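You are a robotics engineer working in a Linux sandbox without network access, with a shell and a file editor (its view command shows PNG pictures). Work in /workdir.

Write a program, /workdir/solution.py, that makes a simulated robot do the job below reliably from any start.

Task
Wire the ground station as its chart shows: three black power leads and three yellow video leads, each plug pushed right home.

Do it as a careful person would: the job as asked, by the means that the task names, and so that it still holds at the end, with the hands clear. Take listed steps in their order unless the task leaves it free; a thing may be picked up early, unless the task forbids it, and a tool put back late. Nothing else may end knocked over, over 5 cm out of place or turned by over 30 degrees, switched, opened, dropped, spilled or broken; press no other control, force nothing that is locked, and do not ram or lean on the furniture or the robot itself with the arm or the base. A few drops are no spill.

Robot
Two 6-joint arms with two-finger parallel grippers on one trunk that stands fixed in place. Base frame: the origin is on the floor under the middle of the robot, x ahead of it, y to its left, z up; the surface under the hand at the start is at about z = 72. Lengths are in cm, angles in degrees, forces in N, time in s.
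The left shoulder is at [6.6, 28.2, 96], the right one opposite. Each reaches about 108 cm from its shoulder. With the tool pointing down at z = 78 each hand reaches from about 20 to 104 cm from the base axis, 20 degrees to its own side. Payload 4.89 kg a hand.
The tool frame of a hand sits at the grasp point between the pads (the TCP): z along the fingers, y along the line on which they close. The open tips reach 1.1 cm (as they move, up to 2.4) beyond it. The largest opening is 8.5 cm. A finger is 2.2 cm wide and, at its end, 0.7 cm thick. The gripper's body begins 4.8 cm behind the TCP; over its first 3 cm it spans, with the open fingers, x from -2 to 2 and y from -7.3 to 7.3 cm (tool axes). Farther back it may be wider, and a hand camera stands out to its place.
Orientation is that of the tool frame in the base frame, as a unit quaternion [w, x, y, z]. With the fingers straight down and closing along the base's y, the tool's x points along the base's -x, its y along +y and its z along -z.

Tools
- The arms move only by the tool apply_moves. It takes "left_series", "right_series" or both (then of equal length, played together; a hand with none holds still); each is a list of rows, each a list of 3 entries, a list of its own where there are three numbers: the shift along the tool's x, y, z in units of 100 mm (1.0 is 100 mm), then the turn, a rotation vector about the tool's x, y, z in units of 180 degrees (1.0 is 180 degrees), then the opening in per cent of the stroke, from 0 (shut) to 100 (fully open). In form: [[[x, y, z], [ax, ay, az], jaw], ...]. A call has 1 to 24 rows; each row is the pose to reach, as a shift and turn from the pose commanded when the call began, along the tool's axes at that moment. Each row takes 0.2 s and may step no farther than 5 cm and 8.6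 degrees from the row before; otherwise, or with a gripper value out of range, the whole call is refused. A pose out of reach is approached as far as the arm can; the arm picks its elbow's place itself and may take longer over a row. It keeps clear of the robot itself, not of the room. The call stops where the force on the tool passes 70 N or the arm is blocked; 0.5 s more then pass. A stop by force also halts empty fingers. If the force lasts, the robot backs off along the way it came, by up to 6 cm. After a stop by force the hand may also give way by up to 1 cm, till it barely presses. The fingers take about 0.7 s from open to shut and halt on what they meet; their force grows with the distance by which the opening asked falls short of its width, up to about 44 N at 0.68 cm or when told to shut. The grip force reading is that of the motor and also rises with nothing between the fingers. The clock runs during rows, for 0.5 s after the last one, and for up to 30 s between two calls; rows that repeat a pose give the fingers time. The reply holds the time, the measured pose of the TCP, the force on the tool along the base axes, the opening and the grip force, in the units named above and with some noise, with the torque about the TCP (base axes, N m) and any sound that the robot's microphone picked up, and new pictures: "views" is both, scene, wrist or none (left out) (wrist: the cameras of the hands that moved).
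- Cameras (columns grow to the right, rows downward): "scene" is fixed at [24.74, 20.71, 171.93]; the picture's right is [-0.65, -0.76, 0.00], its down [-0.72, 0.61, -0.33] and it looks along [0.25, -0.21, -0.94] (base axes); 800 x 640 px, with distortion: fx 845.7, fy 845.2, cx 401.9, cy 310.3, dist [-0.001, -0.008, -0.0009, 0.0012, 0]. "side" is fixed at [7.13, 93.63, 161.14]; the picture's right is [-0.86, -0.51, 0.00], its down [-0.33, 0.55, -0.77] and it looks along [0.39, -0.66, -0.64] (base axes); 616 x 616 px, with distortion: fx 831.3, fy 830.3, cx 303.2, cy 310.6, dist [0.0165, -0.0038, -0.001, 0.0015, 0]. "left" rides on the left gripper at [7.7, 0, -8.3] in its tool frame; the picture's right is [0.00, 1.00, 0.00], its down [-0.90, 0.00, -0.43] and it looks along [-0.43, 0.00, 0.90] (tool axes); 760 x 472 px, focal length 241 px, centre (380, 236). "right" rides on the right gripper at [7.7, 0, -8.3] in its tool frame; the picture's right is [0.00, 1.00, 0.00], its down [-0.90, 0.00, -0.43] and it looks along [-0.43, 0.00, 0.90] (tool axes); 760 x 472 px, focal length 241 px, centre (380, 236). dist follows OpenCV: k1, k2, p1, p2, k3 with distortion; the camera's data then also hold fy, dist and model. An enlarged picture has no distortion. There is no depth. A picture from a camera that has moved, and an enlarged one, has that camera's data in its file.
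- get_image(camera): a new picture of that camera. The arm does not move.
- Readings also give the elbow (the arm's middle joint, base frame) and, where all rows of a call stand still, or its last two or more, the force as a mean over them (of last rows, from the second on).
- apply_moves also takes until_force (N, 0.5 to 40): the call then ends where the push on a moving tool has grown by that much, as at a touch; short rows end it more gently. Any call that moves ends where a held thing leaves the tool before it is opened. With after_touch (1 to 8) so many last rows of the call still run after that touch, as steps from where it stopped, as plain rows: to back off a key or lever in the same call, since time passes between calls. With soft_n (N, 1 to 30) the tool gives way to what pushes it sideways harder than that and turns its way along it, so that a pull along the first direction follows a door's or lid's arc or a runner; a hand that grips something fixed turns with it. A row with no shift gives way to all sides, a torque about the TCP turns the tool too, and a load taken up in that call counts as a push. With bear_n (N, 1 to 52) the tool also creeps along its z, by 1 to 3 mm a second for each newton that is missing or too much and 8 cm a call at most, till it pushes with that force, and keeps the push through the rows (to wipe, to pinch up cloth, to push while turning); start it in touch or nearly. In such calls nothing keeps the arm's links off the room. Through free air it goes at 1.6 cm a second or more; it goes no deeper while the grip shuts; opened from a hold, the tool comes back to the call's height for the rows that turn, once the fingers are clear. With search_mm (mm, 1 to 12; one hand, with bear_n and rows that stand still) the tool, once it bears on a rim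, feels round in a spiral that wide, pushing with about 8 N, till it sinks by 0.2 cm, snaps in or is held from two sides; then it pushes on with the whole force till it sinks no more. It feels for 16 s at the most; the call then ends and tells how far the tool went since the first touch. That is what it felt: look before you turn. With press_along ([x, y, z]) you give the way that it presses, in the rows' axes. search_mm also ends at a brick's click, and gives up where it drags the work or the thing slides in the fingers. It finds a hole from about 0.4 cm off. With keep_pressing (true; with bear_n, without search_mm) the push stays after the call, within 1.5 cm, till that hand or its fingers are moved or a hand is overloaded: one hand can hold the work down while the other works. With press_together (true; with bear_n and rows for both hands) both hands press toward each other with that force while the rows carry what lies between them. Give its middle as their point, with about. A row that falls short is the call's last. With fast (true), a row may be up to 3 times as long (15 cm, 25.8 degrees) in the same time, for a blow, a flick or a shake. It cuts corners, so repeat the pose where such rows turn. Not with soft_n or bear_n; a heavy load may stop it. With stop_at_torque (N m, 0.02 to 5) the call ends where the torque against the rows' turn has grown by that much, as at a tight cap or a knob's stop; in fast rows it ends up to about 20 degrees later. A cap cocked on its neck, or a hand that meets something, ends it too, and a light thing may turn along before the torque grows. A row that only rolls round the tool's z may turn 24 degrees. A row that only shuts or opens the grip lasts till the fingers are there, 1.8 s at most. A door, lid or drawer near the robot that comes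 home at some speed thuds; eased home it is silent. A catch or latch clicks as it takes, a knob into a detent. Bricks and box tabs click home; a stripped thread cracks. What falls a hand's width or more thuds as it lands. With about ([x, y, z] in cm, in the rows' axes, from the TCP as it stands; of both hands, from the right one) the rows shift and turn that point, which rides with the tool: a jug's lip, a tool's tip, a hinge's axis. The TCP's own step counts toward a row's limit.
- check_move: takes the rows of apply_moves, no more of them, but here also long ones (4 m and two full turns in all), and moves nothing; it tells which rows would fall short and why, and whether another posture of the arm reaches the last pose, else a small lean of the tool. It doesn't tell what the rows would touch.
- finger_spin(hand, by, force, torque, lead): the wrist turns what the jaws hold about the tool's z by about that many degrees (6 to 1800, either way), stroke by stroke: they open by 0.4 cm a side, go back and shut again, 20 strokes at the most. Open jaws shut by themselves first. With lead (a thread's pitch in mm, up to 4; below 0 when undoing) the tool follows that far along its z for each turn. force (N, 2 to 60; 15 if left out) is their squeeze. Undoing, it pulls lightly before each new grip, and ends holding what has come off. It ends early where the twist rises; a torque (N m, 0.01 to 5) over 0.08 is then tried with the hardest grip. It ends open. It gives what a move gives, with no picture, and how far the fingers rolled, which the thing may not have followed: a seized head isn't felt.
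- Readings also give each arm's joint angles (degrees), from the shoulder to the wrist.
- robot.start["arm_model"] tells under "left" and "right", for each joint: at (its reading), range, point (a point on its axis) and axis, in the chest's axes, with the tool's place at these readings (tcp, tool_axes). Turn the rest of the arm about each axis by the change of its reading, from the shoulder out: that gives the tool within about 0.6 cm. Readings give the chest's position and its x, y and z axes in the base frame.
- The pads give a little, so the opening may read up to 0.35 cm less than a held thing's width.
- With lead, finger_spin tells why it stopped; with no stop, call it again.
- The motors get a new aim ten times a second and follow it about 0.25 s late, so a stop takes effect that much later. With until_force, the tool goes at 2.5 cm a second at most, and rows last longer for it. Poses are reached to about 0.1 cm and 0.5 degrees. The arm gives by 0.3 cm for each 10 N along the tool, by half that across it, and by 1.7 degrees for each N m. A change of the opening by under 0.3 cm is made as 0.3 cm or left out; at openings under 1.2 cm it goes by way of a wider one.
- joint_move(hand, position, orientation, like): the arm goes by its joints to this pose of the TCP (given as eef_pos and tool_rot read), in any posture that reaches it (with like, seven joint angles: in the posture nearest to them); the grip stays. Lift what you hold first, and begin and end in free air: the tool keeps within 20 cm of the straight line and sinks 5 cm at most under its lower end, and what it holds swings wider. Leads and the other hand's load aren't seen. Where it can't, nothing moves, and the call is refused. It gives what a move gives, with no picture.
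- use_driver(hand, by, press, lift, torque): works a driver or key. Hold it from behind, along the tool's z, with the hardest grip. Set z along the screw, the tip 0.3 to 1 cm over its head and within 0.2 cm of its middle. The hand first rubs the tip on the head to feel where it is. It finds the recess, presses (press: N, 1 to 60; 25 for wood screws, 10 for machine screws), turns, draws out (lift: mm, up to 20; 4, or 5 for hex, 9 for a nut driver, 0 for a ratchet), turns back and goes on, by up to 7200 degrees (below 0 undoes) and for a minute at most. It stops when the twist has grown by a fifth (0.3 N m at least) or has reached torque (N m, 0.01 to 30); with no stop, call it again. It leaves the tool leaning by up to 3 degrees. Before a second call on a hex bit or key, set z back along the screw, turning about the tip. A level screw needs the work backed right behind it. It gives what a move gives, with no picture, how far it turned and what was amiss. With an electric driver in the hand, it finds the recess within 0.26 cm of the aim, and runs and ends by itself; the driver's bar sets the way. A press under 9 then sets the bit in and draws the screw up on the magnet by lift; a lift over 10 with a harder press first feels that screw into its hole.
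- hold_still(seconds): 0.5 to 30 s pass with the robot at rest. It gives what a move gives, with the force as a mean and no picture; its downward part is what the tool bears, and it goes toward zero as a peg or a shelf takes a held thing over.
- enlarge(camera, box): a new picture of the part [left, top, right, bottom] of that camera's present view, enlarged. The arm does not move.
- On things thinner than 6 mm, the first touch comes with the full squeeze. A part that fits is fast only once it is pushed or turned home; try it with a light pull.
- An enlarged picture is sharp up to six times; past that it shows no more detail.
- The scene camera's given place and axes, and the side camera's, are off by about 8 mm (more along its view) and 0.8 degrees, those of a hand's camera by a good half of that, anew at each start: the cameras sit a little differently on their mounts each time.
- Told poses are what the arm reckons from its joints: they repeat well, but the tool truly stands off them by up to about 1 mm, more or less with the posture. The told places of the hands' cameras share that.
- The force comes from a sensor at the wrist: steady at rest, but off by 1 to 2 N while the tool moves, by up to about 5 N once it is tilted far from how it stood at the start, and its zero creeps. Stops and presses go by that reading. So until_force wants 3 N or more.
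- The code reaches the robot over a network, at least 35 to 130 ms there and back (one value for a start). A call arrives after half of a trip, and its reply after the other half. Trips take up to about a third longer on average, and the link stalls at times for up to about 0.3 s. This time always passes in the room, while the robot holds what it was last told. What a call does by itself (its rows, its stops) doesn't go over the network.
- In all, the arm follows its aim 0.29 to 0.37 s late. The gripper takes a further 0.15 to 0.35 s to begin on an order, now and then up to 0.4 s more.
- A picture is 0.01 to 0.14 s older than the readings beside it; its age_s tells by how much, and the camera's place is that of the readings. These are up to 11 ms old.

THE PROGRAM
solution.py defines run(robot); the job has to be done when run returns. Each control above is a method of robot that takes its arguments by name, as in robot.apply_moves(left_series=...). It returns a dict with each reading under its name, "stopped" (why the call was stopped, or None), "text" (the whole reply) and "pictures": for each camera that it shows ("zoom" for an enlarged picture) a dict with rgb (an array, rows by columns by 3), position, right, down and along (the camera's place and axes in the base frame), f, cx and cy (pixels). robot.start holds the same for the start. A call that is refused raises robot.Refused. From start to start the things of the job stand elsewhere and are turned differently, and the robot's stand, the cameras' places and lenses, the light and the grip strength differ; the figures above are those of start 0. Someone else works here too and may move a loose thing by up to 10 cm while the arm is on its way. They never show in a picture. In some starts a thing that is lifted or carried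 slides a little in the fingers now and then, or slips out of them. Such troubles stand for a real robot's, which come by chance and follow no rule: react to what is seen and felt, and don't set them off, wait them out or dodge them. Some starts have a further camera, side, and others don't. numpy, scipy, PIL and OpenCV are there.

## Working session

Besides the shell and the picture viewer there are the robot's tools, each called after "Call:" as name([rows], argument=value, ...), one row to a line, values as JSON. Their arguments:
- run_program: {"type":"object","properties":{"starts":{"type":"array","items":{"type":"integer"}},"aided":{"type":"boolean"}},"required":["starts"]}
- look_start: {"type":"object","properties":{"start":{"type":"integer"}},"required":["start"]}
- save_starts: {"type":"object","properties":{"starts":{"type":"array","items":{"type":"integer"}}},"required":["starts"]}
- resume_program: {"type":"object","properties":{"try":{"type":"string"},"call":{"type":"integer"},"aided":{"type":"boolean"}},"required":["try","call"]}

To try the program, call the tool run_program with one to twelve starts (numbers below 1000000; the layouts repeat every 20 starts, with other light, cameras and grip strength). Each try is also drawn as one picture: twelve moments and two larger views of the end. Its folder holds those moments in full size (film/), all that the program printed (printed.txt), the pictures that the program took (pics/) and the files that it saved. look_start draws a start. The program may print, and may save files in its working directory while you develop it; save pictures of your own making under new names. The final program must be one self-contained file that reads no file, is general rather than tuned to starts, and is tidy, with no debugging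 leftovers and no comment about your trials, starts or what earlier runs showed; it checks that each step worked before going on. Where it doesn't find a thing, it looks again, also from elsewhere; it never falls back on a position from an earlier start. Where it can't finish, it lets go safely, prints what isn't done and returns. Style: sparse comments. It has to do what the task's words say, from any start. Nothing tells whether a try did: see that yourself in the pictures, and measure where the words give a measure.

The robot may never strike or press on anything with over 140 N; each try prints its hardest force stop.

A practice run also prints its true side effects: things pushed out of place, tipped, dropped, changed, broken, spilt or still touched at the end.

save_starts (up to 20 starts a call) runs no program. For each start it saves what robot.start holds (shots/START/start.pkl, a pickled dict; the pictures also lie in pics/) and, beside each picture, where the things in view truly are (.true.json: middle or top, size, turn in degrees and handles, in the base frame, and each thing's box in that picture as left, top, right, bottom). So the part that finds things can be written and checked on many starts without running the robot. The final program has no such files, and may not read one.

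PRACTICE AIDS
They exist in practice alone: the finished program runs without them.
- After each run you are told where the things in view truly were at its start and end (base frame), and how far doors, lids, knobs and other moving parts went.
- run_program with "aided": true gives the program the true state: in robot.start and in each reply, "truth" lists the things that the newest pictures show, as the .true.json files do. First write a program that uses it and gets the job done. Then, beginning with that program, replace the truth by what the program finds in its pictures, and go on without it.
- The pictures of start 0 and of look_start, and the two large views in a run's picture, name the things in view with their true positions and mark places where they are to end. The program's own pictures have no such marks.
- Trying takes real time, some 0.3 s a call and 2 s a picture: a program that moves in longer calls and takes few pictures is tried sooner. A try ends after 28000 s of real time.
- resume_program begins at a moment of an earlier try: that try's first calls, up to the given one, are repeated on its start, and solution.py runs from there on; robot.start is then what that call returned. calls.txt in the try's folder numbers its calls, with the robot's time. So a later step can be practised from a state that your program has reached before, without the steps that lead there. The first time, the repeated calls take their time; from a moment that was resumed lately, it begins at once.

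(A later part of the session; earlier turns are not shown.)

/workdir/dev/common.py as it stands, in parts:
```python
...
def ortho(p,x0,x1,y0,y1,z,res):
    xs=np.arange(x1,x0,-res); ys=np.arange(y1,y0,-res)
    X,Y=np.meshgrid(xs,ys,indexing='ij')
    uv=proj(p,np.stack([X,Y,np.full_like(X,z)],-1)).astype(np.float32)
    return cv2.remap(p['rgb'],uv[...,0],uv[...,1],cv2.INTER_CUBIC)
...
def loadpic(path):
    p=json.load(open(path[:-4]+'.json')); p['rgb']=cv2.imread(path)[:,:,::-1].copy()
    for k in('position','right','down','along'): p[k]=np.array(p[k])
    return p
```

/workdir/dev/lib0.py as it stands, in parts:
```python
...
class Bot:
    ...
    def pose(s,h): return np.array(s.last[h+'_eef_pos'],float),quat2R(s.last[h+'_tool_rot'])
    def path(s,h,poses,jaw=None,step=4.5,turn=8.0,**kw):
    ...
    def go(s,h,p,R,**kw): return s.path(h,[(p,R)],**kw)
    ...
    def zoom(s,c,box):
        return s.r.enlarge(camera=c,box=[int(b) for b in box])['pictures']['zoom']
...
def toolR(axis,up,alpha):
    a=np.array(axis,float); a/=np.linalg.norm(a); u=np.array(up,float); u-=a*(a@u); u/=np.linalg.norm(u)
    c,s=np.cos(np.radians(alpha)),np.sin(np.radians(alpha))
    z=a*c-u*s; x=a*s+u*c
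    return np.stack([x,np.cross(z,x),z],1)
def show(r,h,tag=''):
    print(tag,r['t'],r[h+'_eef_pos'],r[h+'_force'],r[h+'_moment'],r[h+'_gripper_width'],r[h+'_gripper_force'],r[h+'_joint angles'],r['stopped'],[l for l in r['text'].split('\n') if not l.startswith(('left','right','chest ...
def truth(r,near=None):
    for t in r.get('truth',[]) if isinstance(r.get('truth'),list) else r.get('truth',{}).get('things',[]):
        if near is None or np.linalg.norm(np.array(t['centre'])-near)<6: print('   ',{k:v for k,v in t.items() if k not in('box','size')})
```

Call:
run_program(starts=[0], aided=true)

```text
start 0: the program ran to its end; ended at 19 s after 11 calls; force stops 0; side effects: gs video2 a is still touched; picture: runs/003_start0/film.png
truly, at the start (base frame, cm): power lead middle [39.0, 26.1, 72.3]; power plug middle [36.0, 16.2, 72.6], turned -159.0 degrees; power plug middle [39.1, 15.6, 72.6], turned -118.0 degrees; power lead middle [43.0, 12.2, 72.3]; power plug middle [43.3, 1.8, 72.6], turned -128.0 degrees; power plug middle [46.7, 2.5, 72.6], turned -30.0 degrees; power lead middle [54.3, 15.9, 72.2]; power plug middle [51.5, 6.2, 72.6], turned -103.0 degrees; power plug middle [54.8, 5.3, 72.6], turned -38.0 degrees; video lead middle [37.5, -11.2, 72.3]; video plug middle [35.3, -0.8, 72.6], turned -31.0 degrees; video plug middle [38.7, -0.6, 72.6], turned -143.0 degrees; video lead middle [43.7, -15.7, 72.3]; video plug middle [43.4, -5.1, 72.6], turned -42.0 degrees; video plug middle [46.8, -5.5, 72.6], turned -154.0 degrees; video lead middle [53.3, -12.7, 72.2]
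truly, at the end (base frame, cm): power lead middle [39.0, 26.1, 72.3]; power plug middle [36.0, 16.2, 72.6], turned -159.0 degrees; power plug middle [39.1, 15.6, 72.6], turned -118.0 degrees; power lead middle [43.0, 12.2, 72.3]; power plug middle [43.3, 1.8, 72.6], turned -128.0 degrees; power plug middle [46.7, 2.5, 72.6], turned -30.0 degrees; power lead middle [54.3, 15.9, 72.2]; power plug middle [51.5, 6.2, 72.6], turned -103.0 degrees; power plug middle [54.8, 5.3, 72.6], turned -38.0 degrees; video lead middle [37.5, -11.2, 72.3]; video plug middle [35.3, -0.8, 72.6], turned -31.0 degrees; video plug middle [38.7, -0.6, 72.6], turned -143.0 degrees; video lead middle [45.8, -9.5, 103.8]; video plug middle [45.0, -7.0, 113.3], turned 88.0 degrees; video plug middle [47.0, -7.6, 85.5], turned -39.0 degrees; video lead middle [53.3, -12.7, 72.2]
rned 15.6 [45.15, -4.98, 94.98] [-0.1, 1.4, -2.0] [-0.31, 0.0, -0.02] 1.23 43.8 [41.5, 27.2, 0.0, 86.0, 83.9, 118.7, 139.2] None []
    {'name': 'video plug', 'centre': [45.1, -6.8, 93.3], 'yaw': 88.0, 'tilt': 1, 'foot_top_z': [90.8, 95.8]}
high 18.8 [45.0, -5.15, 115.02] [0.6, 0.9, -2.1] [-0.25, 0.1, -0.08] 1.23 44.3 [41.5, 22.4, 0.0, 63.0, 56.2, 118.7, 139.2] None []
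    {'name': 'power lead', 'centre': [39.0, 26.1, 72.3], 'corners': [[36.3, 18.3, 72.6], [39.4, 17.7, 72.6], [41.5, 32.6, 72.2], [38.8, 33.1, 72.2]], 'top_z': 72.6}
    {'name': 'power plug', 'centre': [36.0, 16.2, 72.6], 'yaw': -159.0, 'tilt': 90, 'foot_top_z': [72.0, 73.2]}
    {'name': 'power plug', 'centre': [39.1, 15.6, 72.6], 'yaw': -118.0, 'tilt': 90, 'foot_top_z': [72.0, 73.2]}
    {'name': 'power lead', 'centre': [43.0, 12.2, 72.3], 'corners': [[40.3, 18.7, 72.2], [42.9, 3.8, 72.6], [46.3, 4.5, 72.6], [42.9, 19.2, 72.2]], 'top_z': 72.6}
    {'name': 'power plug', 'centre': [43.3, 1.8, 72.6], 'yaw': -128.0, 'tilt': 90, 'foot_top_z': [72.0, 73.2]}
    {'name': 'power plug', 'centre': [46.7, 2.5, 72.6], 'yaw': -30.0, 'tilt': 90, 'foot_top_z': [72.0, 73.2]}
    {'name': 'power lead', 'centre': [54.3, 15.9, 72.2], 'corners': [[53.1, 22.8, 72.2], [52.1, 8.2, 72.6], [55.4, 7.3, 72.6], [55.7, 22.8, 72.2]], 'top_z': 72.6}
    {'name': 'power plug', 'centre': [51.5, 6.2, 72.6], 'yaw': -103.0, 'tilt': 90, 'foot_top_z': [72.0, 73.2]}
    {'name': 'power plug', 'centre': [54.8, 5.3, 72.6], 'yaw': -38.0, 'tilt': 90, 'foot_top_z': [72.0, 73.2]}
    {'name': 'video lead', 'centre': [37.5, -11.2, 72.3], 'corners': [[35.4, -3.1, 72.6], [36.5, -18.1, 72.2], [39.2, -18.0, 72.2], [38.8, -2.9, 72.6]], 'top_z': 72.6}
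    {'name': 'video plug', 'centre': [35.3, -0.8, 72.6], 'yaw': -31.0, 'tilt': 90, 'foot_top_z': [72.0, 73.2]}
    {'name': 'video plug', 'centre': [38.7, -0.6, 72.6], 'yaw': -143.0, 'tilt': 90, 'foot_top_z': [72.0, 73.2]}
    {'name': 'video lead', 'centre': [45.8, -9.4, 103.8], 'corners': [[44.8, -11.3, 104.1], [44.8, -11.3, 104.5], [47.0, -7.8, 87.8], [45.0, -7.0, 115.6]], 'top_z': 117.4}
    {'name': 'video plug', 'centre': [45.0, -7.0, 113.3], 'yaw': 88.0, 'tilt': 1, 'foot_top_z': [110.8, 115.8]}
    {'name': 'video plug', 'centre': [47.0, -7.5, 85.5], 'yaw': -38.0, 'tilt': 8, 'foot_top_z': [82.9, 88.1]}
    {'name': 'video lead', 'centre': [53.3, -12.7, 72.2], 'corners': [[50.7, -4.8, 72.6], [52.7, -19.7, 72.2], [55.0, -19.7, 72.2], [54.1, -4.3, 72.6]], 'top_z': 72.6}
24.29689598083496
```

```bash
cd /workdir; head -c 1500 runs/003_start0/printed.txt; cat > dev/mo.py <<'E'
import cv2,glob,sys,numpy as np
# usage: mo.py out cols w files...
cols=int(sys.argv[1]); W=int(sys.argv[2]); fs=sys.argv[3:]
H=int(W*0.68); ims=[]
for f in fs:
    im=cv2.imread(f); s=min(W/im.shape[1],H/im.shape[0]); im=cv2.resize(im,None,fx=s,fy=s,interpolation=cv2.INTER_AREA)[:H,:W]
    c=np.zeros((H,W,3),np.uint8); c[:im.shape[0],:im.shape[1]]=im; cv2.putText(c,f.split('/')[-1][:-4],(5,H-8),0,0.5,(0,0,255),2); ims.append(c)
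while len(ims)%cols: ims.append(np.zeros_like(ims[0]))
cv2.imwrite('/workdir/dev/m0.png',np.vstack([np.hstack(ims[i:i+cols]) for i in range(0,len(ims),cols)]))
E
ls runs/003_start0/pics/*.png; cd runs/003_start0/pics; python3 /workdir/dev/mo.py 3 560 $(ls *.png | grep -v 000_ | grep -v scene | tail -n +2)
```

```text
 3.7 [43.21, -6.73, 84.51] [-0.4, -1.4, 2.9] [-0.15, -0.06, 0.0] 2.75 0.0 [5.7, 22.5, 0.0, 142.2, 179.8, 41.8, 109.9] None []
 4.9 [43.13, -6.74, 76.05] [-1.8, -1.5, 1.9] [-0.07, -0.19, -0.16] 2.75 0.0 [5.6, 40.8, 0.0, 141.0, 196.9, 41.7, 109.7] None []
STOP stopped in row 8 (right hand): the force on the tool changed by as much as was asked; the commanded pose now lies on the row's line, as far along as the tool got
touch 7.2 [43.13, -6.69, 74.38] [-1.0, -0.3, 3.3] [-0.15, -0.11, -0.1] 2.75 0.3 [5.6, 44.4, 0.0, 140.2, 199.7, 41.6, 109.8] stopped in row 8 (right hand): the force on the tool changed by as much as was asked; the commanded pose now lies on the row's line, as far along as the tool got ["stopped in row 8 (right hand): the force on the tool changed by as much as was asked; the commanded pose now lies on the row's line, as far along as the tool got"]
[43.18899084 -6.71773687 74.50533915]
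 8.2 [43.12, -6.7, 74.46] [-1.1, -0.7, 2.2] [-0.18, -0.11, -0.08] 2.75 0.0 [5.7, 44.2, 0.0, 140.3, 199.6, 41.7, 109.8] None []
grip 9.9 [43.13, -6.69, 74.46] [-1.4, -1.0, 2.5] [-0.18, -0.12, -0.12] 1.23 43.6 [5.8, 43.7, 0.0, 140.2, 198.8, 42.1, 109.9] None []
lift 12.2 [43.18, -6.74, 86.57] [-1.8, -1.3, 1.5] [-0.05, -0.16, -0.16] 1.23 43.7 [5.5, 18.4, 0.0, 142.1, 175.8, 41.6, 109.9] None []
    {'name': 'video plug', 'centre': [43.4, -5.1, 84.7], 'yaw': -35.0, 'tilt': 91, 'foot_top_z': [84.1, 85.4]}
turned 15.6 [45.15, -4.98, 94.98] [-0.1, 1.4, -2.0] [-0.31, 0.0, -0.02] 1.23 43.8 [4runs/003_start0/pics/000_left.png
runs/003_start0/pics/000_right.png
runs/003_start0/pics/000_scene.png
runs/003_start0/pics/000_side.png
runs/003_start0/pics/001_right.png
runs/003_start0/pics/001_scene.png
runs/003_start0/pics/002_right.png
runs/003_start0/pics/005_right.png
runs/003_start0/pics/007_zoom.png
runs/003_start0/pics/008_right.png
runs/003_start0/pics/008_scene.png
runs/003_start0/pics/009_zoom.png
runs/003_start0/pics/010_right.png
runs/003_start0/pics/010_scene.png
runs/003_start0/pics/011_zoom.png
runs/003_start0/pics/012_right.png
runs/003_start0/pics/012_scene.png
```

View /workdir/dev/m0.png

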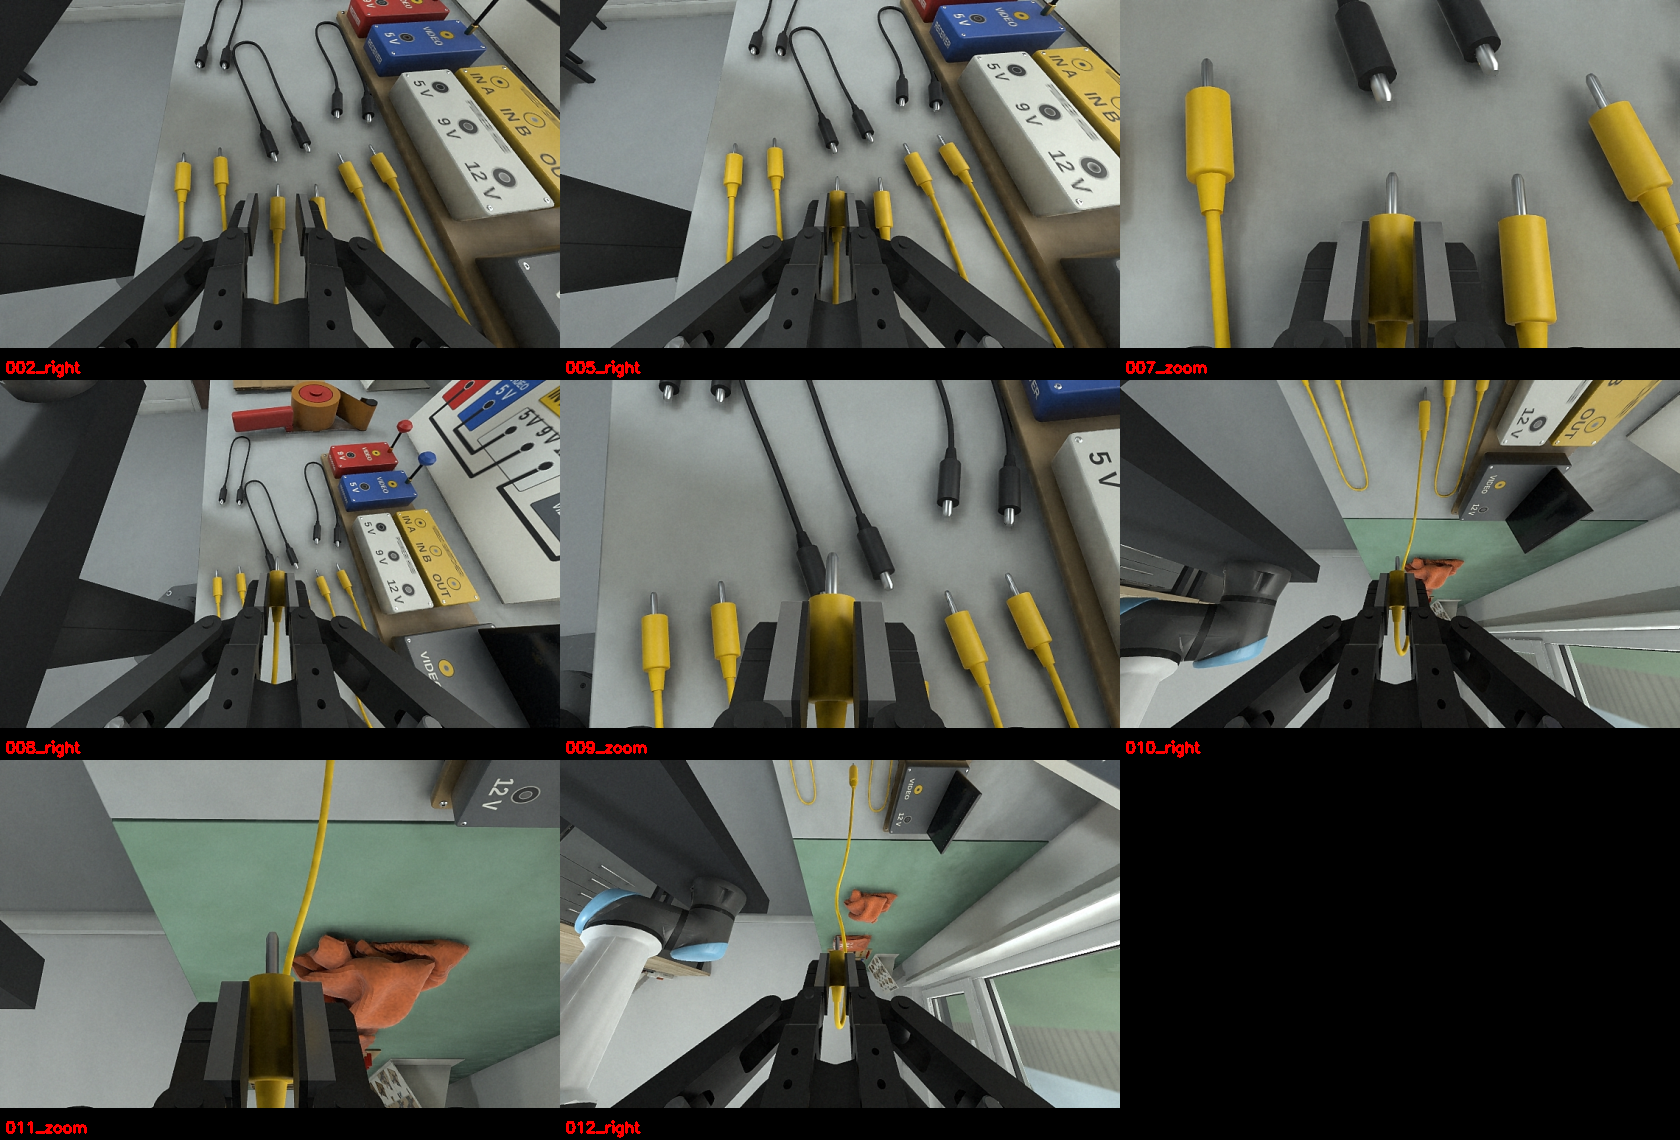

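```bash
cd /workdir; cat > dev/t1.py <<'E'
import sys; sys.path.insert(0,'dev')
from common import *
p=loadpic('runs/003_start0/pics/007_zoom.png'); print({k:v for k,v in p.items() if k!='rgb'})
a=ortho(p,37,49,-9,5,72.6,0.0125)[:,:,::-1].copy()
for i in range(0,a.shape[1],80): cv2.line(a,(i,0),(i,10),(0,0,255))
p=loadpic('runs/002_start0/pics/015_zoom.png')
b=ortho(p,38,50,-5,9,72.6,0.0125)[:,:,::-1].copy()
cv2.imwrite('dev/m0.png',np.vstack([a[100:,:],b[200:700]]))
E
python3 dev/t1.py
cat dev/lib0.py > solution.py; cat >> solution.py <<'E'
def run(robot):
    b=Bot(robot); h='right'
    t=time.time()
    c=np.array([43.4,-5.1,72.6]); e=np.array([43.1,-7.4,72.6]); a=(c-e)/np.linalg.norm(c-e)
    al=40
    R=toolR(a,[0,0,1],al)
    sh=c+a*1.1
    corner=sh-a*1.7; corner[2]=72.1
    p=corner-R@np.array([-1.1,0,2.4])
    r=b.go(h,p+[0,0,10],R,jaw=32); show(r,h)
    r=b.go(h,p+[0,0,1.5],R); show(r,h)
    r=b.go(h,p,R,step=0.5); show(r,h)
    r=b.go(h,b.pose(h)[0],R,jaw=0); show(r,h,'grip')
    p0,R0=b.pose(h); tip=R0.T@(c+a*2.5-p0); print('tip',tip)
    r=b.go(h,p+[0,0,25],R,step=3); show(r,h,'lift')
    R2=toolR([0,0,-1],[-1,0,0],al)
    r=b.go(h,[50,-5,100],R2,views='both',step=3); show(r,h,'turned'); truth(r,np.array([50,-5,100]))
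    S=np.array([60.4,-0.5,75.3])
    S=np.array([66.7,-0.5,75.3])
    r=b.go(h,S+[0,0,3]-R2@tip,R2,views='both',step=3); show(r,h,'over'); truth(r,S+[0,0,5])
    r=b.go(h,S+[0,0,0.5]-R2@tip,R2,views='both',step=3); show(r,h,'over'); truth(r,S+[0,0,3])
    b.zoom(h,[320,200,440,280])
    r=b.go(h,S+[0,0,-1.5]-R2@tip,R2,until_force=3,step=0.15,views='wrist'); show(r,h,'touch'); truth(r,S+[0,0,3])
    b.zoom(h,[320,200,440,280])
    r=robot.apply_moves(right_series=[[[0,0,0],[0,0,0],0]]*3,bear_n=20,search_mm=5,press_along=[float(v) for v in R2.T@[0,0,-1]],views='both'); b.last=r
    show(r,h,'search'); truth(r,S+[0,0,3])
    b.zoom(h,[320,200,440,280])
    r=b.go(h,b.pose(h)[0],R2,jaw=32,views='wrist'); show(r,h,'open'); truth(r,S+[0,0,3])
    r=b.go(h,b.pose(h)[0]-R2[:,2]*6,R2,views='both'); show(r,h,'back'); truth(r)
    b.zoom(h,[320,160,440,240])
    print(time.time()-t)
E
```

```text
{'position': array([42.93, -7.95, 85.7 ]), 'right': array([ 0.9919, -0.1272, -0.0027]), 'down': array([-0.1172, -0.9052, -0.4087]), 'along': array([ 0.0495,  0.4057, -0.9127]), 'f': 712.0, 'cx': 380.0, 'cy': 224.2, 'age_s': 0.023}
```

View /workdir/dev/m0.png

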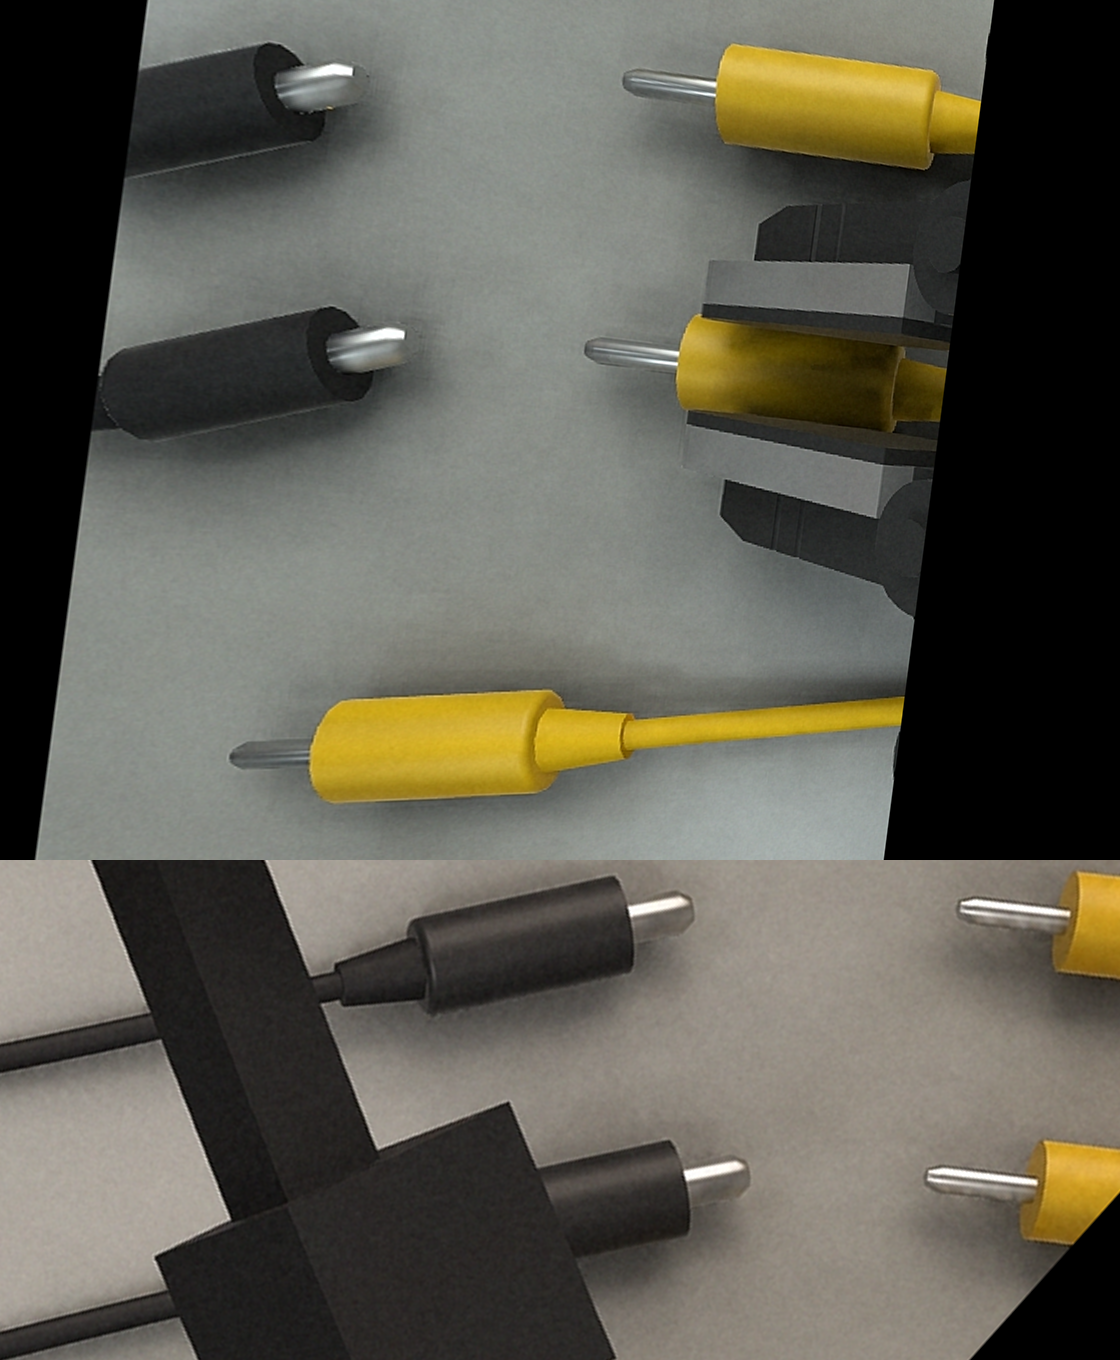

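Call:
run_program(starts=[0], aided=true)

```text
start 0: the program ran to its end; ended at 27 s after 16 calls; force stops 0; side effects: none; picture: runs/004_start0/film.png
truly, at the start (base frame, cm): power lead middle [39.0, 26.1, 72.3]; power plug middle [36.0, 16.2, 72.6], turned -159.0 degrees; power plug middle [39.1, 15.6, 72.6], turned -118.0 degrees; power lead middle [43.0, 12.2, 72.3]; power plug middle [43.3, 1.8, 72.6], turned -128.0 degrees; power plug middle [46.7, 2.5, 72.6], turned -30.0 degrees; power lead middle [54.3, 15.9, 72.2]; power plug middle [51.5, 6.2, 72.6], turned -103.0 degrees; power plug middle [54.8, 5.3, 72.6], turned -38.0 degrees; video lead middle [37.5, -11.2, 72.3]; video plug middle [35.3, -0.8, 72.6], turned -31.0 degrees; video plug middle [38.7, -0.6, 72.6], turned -143.0 degrees; video lead middle [43.7, -15.7, 72.3]; video plug middle [43.4, -5.1, 72.6], turned -42.0 degrees; video plug middle [46.8, -5.5, 72.6], turned -154.0 degrees; video lead middle [53.3, -12.7, 72.2]
truly, at the end (base frame, cm): power lead middle [39.0, 26.1, 72.3]; power plug middle [36.0, 16.2, 72.6], turned -159.0 degrees; power plug middle [39.1, 15.6, 72.6], turned -118.0 degrees; power lead middle [43.0, 12.2, 72.3]; power plug middle [43.3, 1.8, 72.6], turned -128.0 degrees; power plug middle [46.7, 2.5, 72.6], turned -30.0 degrees; power lead middle [54.3, 15.9, 72.2]; power plug middle [51.5, 6.2, 72.6], turned -103.0 degrees; power plug middle [54.8, 5.3, 72.6], turned -38.0 degrees; video lead middle [37.5, -11.2, 72.3]; video plug middle [35.3, -0.8, 72.6], turned -31.0 degrees; video plug middle [38.7, -0.6, 72.6], turned -143.0 degrees; video lead middle [63.8, -6.0, 77.3]; video plug middle [66.7, -0.5, 76.6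], turned -179.0 degrees; video plug middle [51.0, -6.8, 73.2], turned 154.0 degrees; video lead middle [53.3, -12.7, 72.2]
]}
open 25.9 [64.77, -0.51, 78.25] [-2.2, -1.3, -1.0] [0.13, -0.3, 0.1] 2.75 0.0 [30.9, 46.9, 0.0, 103.8, 186.6, 109.3, 24.5] None []
    {'name': 'video plug', 'centre': [66.7, -0.5, 76.6], 'yaw': -179.0, 'tilt': 1, 'foot_top_z': [74.1, 79.1]}
back 27.3 [60.93, -0.53, 82.87] [-1.1, -1.4, -1.2] [0.15, -0.19, 0.09] 2.75 0.0 [32.8, 39.0, 0.0, 109.2, 183.1, 110.1, 26.3] None []
    {'name': 'power lead', 'centre': [39.0, 26.1, 72.3], 'corners': [[36.3, 18.3, 72.6], [39.4, 17.7, 72.6], [41.5, 32.6, 72.2], [38.8, 33.1, 72.2]], 'top_z': 72.6}
    {'name': 'power plug', 'centre': [36.0, 16.2, 72.6], 'yaw': -159.0, 'tilt': 90, 'foot_top_z': [72.0, 73.2]}
    {'name': 'power plug', 'centre': [39.1, 15.6, 72.6], 'yaw': -118.0, 'tilt': 90, 'foot_top_z': [72.0, 73.2]}
    {'name': 'power lead', 'centre': [43.0, 12.2, 72.3], 'corners': [[40.3, 18.7, 72.2], [42.9, 3.8, 72.6], [46.3, 4.5, 72.6], [42.9, 19.2, 72.2]], 'top_z': 72.6}
    {'name': 'power plug', 'centre': [43.3, 1.8, 72.6], 'yaw': -128.0, 'tilt': 90, 'foot_top_z': [72.0, 73.2]}
    {'name': 'power plug', 'centre': [46.7, 2.5, 72.6], 'yaw': -30.0, 'tilt': 90, 'foot_top_z': [72.0, 73.2]}
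    {'name': 'power lead', 'centre': [54.3, 15.9, 72.2], 'corners': [[53.1, 22.8, 72.2], [52.1, 8.2, 72.6], [55.4, 7.3, 72.6], [55.7, 22.8, 72.2]], 'top_z': 72.6}
    {'name': 'power plug', 'centre': [51.5, 6.2, 72.6], 'yaw': -103.0, 'tilt': 90, 'foot_top_z': [72.0, 73.2]}
    {'name': 'power plug', 'centre': [54.8, 5.3, 72.6], 'yaw': -38.0, 'tilt': 90, 'foot_top_z': [72.0, 73.2]}
    {'name': 'video lead', 'centre': [37.5, -11.2, 72.3], 'corners': [[35.4, -3.1, 72.6], [36.5, -18.1, 72.2], [39.2, -18.0, 72.2], [38.8, -2.9, 72.6]], 'top_z': 72.6}
    {'name': 'video plug', 'centre': [35.3, -0.8, 72.6], 'yaw': -31.0, 'tilt': 90, 'foot_top_z': [72.0, 73.2]}
    {'name': 'video plug', 'centre': [38.7, -0.6, 72.6], 'yaw': -143.0, 'tilt': 90, 'foot_top_z': [72.0, 73.2]}
    {'name': 'video lead', 'centre': [63.8, -6.0, 77.3], 'corners': [[53.0, -6.2, 74.1], [66.8, -10.4, 75.9], [68.1, -1.5, 81.1], [53.0, -6.2, 74.1]], 'top_z': 81.2}
    {'name': 'video plug', 'centre': [66.7, -0.5, 76.6], 'yaw': -179.0, 'tilt': 1, 'foot_top_z': [74.1, 79.1]}
    {'name': 'video plug', 'centre': [51.0, -6.8, 73.2], 'yaw': 154.0, 'tilt': 65, 'foot_top_z': [71.4, 74.9]}
    {'name': 'video lead', 'centre': [53.3, -12.7, 72.2], 'corners': [[50.9, -4.8, 72.6], [52.7, -19.7, 72.2], [55.3, -19.3, 72.2], [54.1, -4.3, 72.6]], 'top_z': 72.6}
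36.18172526359558
```

```bash
cd /workdir; head -n 22 runs/004_start0/printed.txt | cut -c1-700; cd runs/004_start0/pics; ls *.png | tr '\n' ' '; python3 /workdir/dev/mo.py 3 560 $(ls *.png | grep -v 000_ | tail -n +5)
```

```text
 3.8 [43.16, -6.85, 84.5] [-0.9, -1.7, 2.8] [-0.14, -0.09, -0.03] 2.75 0.0 [5.4, 22.4, 0.0, 142.3, 179.5, 41.5, 109.4] None []
 5.1 [43.18, -6.85, 75.98] [-1.3, -2.0, 2.0] [-0.02, -0.13, -0.1] 2.75 0.1 [5.6, 40.8, 0.0, 141.0, 197.0, 42.1, 110.0] None []
 6.5 [43.18, -6.82, 74.46] [-1.7, -1.6, 2.3] [-0.11, -0.15, -0.13] 2.75 0.0 [5.5, 44.0, 0.0, 140.3, 199.3, 41.9, 109.8] None []
grip 8.2 [43.17, -6.82, 74.45] [-1.7, -1.9, 2.1] [-0.06, -0.14, -0.14] 1.23 44.1 [5.4, 44.4, 0.0, 140.4, 200.1, 41.5, 109.7] None []
tip [ 1.27759758 -0.0193908   4.4415844 ]
lift 10.7 [43.29, -6.8, 99.46] [-1.8, -1.5, 1.5] [-0.04, -0.16, -0.16] 1.23 44.1 [5.3, -3.5, 0.0, 135.0, 145.7, 41.3, 109.1] None []
turned 14.7 [50.05, -5.05, 100.02] [-2.0, -1.3, -1.3] [0.15, -0.27, 0.1] 1.23 43.8 [35.7, 8.6, 0.0, 121.2, 163.9, 112.0, 28.8] None []
    {'name': 'video plug', 'centre': [51.9, -5.0, 98.2], 'yaw': -179.0, 'tilt': 1, 'foot_top_z': [95.7, 100.7]}
over 17.2 [64.84, -0.53, 82.55] [-2.0, -1.3, -1.1] [0.13, -0.28, 0.1] 1.23 43.8 [30.9, 41.7, 0.0, 104.1, 181.5, 109.2, 24.6] None []
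    {'name': 'video lead', 'centre': [64.8, -4.7, 78.8], 'corners': [[52.8, -5.4, 74.1], [69.0, -7.8, 77.9], [69.5, -2.2, 84.5], [52.8, -5.4, 74.1]], 'top_z': 85.3}
    {'name': 'video plug', 'centre': [66.7, -0.5, 80.8], 'yaw': -179.0, 'tilt': 1, 'foot_top_z': [78.2, 83.3]}
over 18.2 [64.91, -0.44, 80.03] [-0.8, -0.7, -0.7] [0.06, -0.11, 0.06] 1.23 43.6 [30.9, 44.7, 0.0, 103.7, 184.1, 109.3, 24.6] None []
    {'name': 'video lead', 'centre': [64.2, -5.2, 78.0], 'corners': [[52.9, -6.1, 74.1], [67.5, -8.7, 76.4], [68.2, -1.4, 82.8], [52.9, -6.1, 74.1]], 'top_z': 82.9}
    {'name': 'video plug', 'centre': [66.8, -0.5, 78.3], 'yaw': -179.0, 'tilt': 1, 'foot_top_z': [75.7, 80.8]}
STOP stopped in row 6 (right hand): the force on the tool changed by as much as was asked; the commanded pose now lies on the row's line, as far along as the tool got
touch 20.2 [64.87, -0.52, 79.5] [-0.9, -1.4, -0.3] [0.06, -0.21, 0.05] 1.23 43.2 [30.9, 45.4, 0.0, 103.8, 184.8, 109.3, 24.6] stopped in row 6 (right hand): the force on the tool changed by as much as was asked; the commanded pose now lies on the row's line, as far along as the tool got ["stopped in row 6 (right hand): the force on the tool changed by as much as was asked; the commanded pose now lies on the row's line, as far along as the tool got"]
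    {'name': 'video lead', 'centre': [64.1, -5.5, 77.7], 'corners': [[53.0, -6.2, 74.1], [67.4, -9.3, 76.2], [68.1, -1.5, 82.2], [53.0, -6.2, 74.1]], 'top_z': 82.3}
    {'name': 'video plug', 'centre': [66.7, -0.5, 77.7], 'yaw': -179.0, 'tilt': 1, 'foot_top_z': [75.2, 80.2]}
search 24.1 [64.76, -0.52, 78.28] [-1.4, -0.3, 0.1] [0.03, -0.27, 0.06] 1.23 44.5 [31.5, 48.0, 0.0, 104.1, 190.4, 111.2, 24.5] stopped in row 3 (right hand): it sank and bears again, or is held from two sides; the commanded pose is now the measured one ['the right tool went since the first touch: [-0.08, 0.02, -1.04]', 'heard: snap', 'stopped in row 3 (right hand): it sank and bears again, or is held from two sides; the commanded pose is now the measured one']
    {'name': 'video plug', 'centre': [66.7, -0.5, 76.6], 'yaw': -180.0, 'tilt': 1, 'foot_top_z': [74.1, 79.1]}
open 25.9 [64.77, -0.51, 78.25] [-2.2, -1.3, -1.0] [0.13, -0.3, 0.1] 2.75 0.0 [30.9, 46.9, 0.0, 103.8, 186.6, 109.3, 24.5] None []
    {'name': 'video plug', 'centre': [66.7, -0.5, 76.6], 'yaw': -179.0, 'tilt': 1, 'foot_top_z': [74.1, 79.1]}
000_left.png 000_right.png 000_scene.png 000_side.png 008_right.png 008_scene.png 009_right.png 009_scene.png 010_right.png 010_scene.png 011_zoom.png 012_right.png 013_zoom.png 014_right.png 014_scene.png 015_zoom.png 016_right.png 017_right.png 017_scene.png 018_zoom.png 
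```

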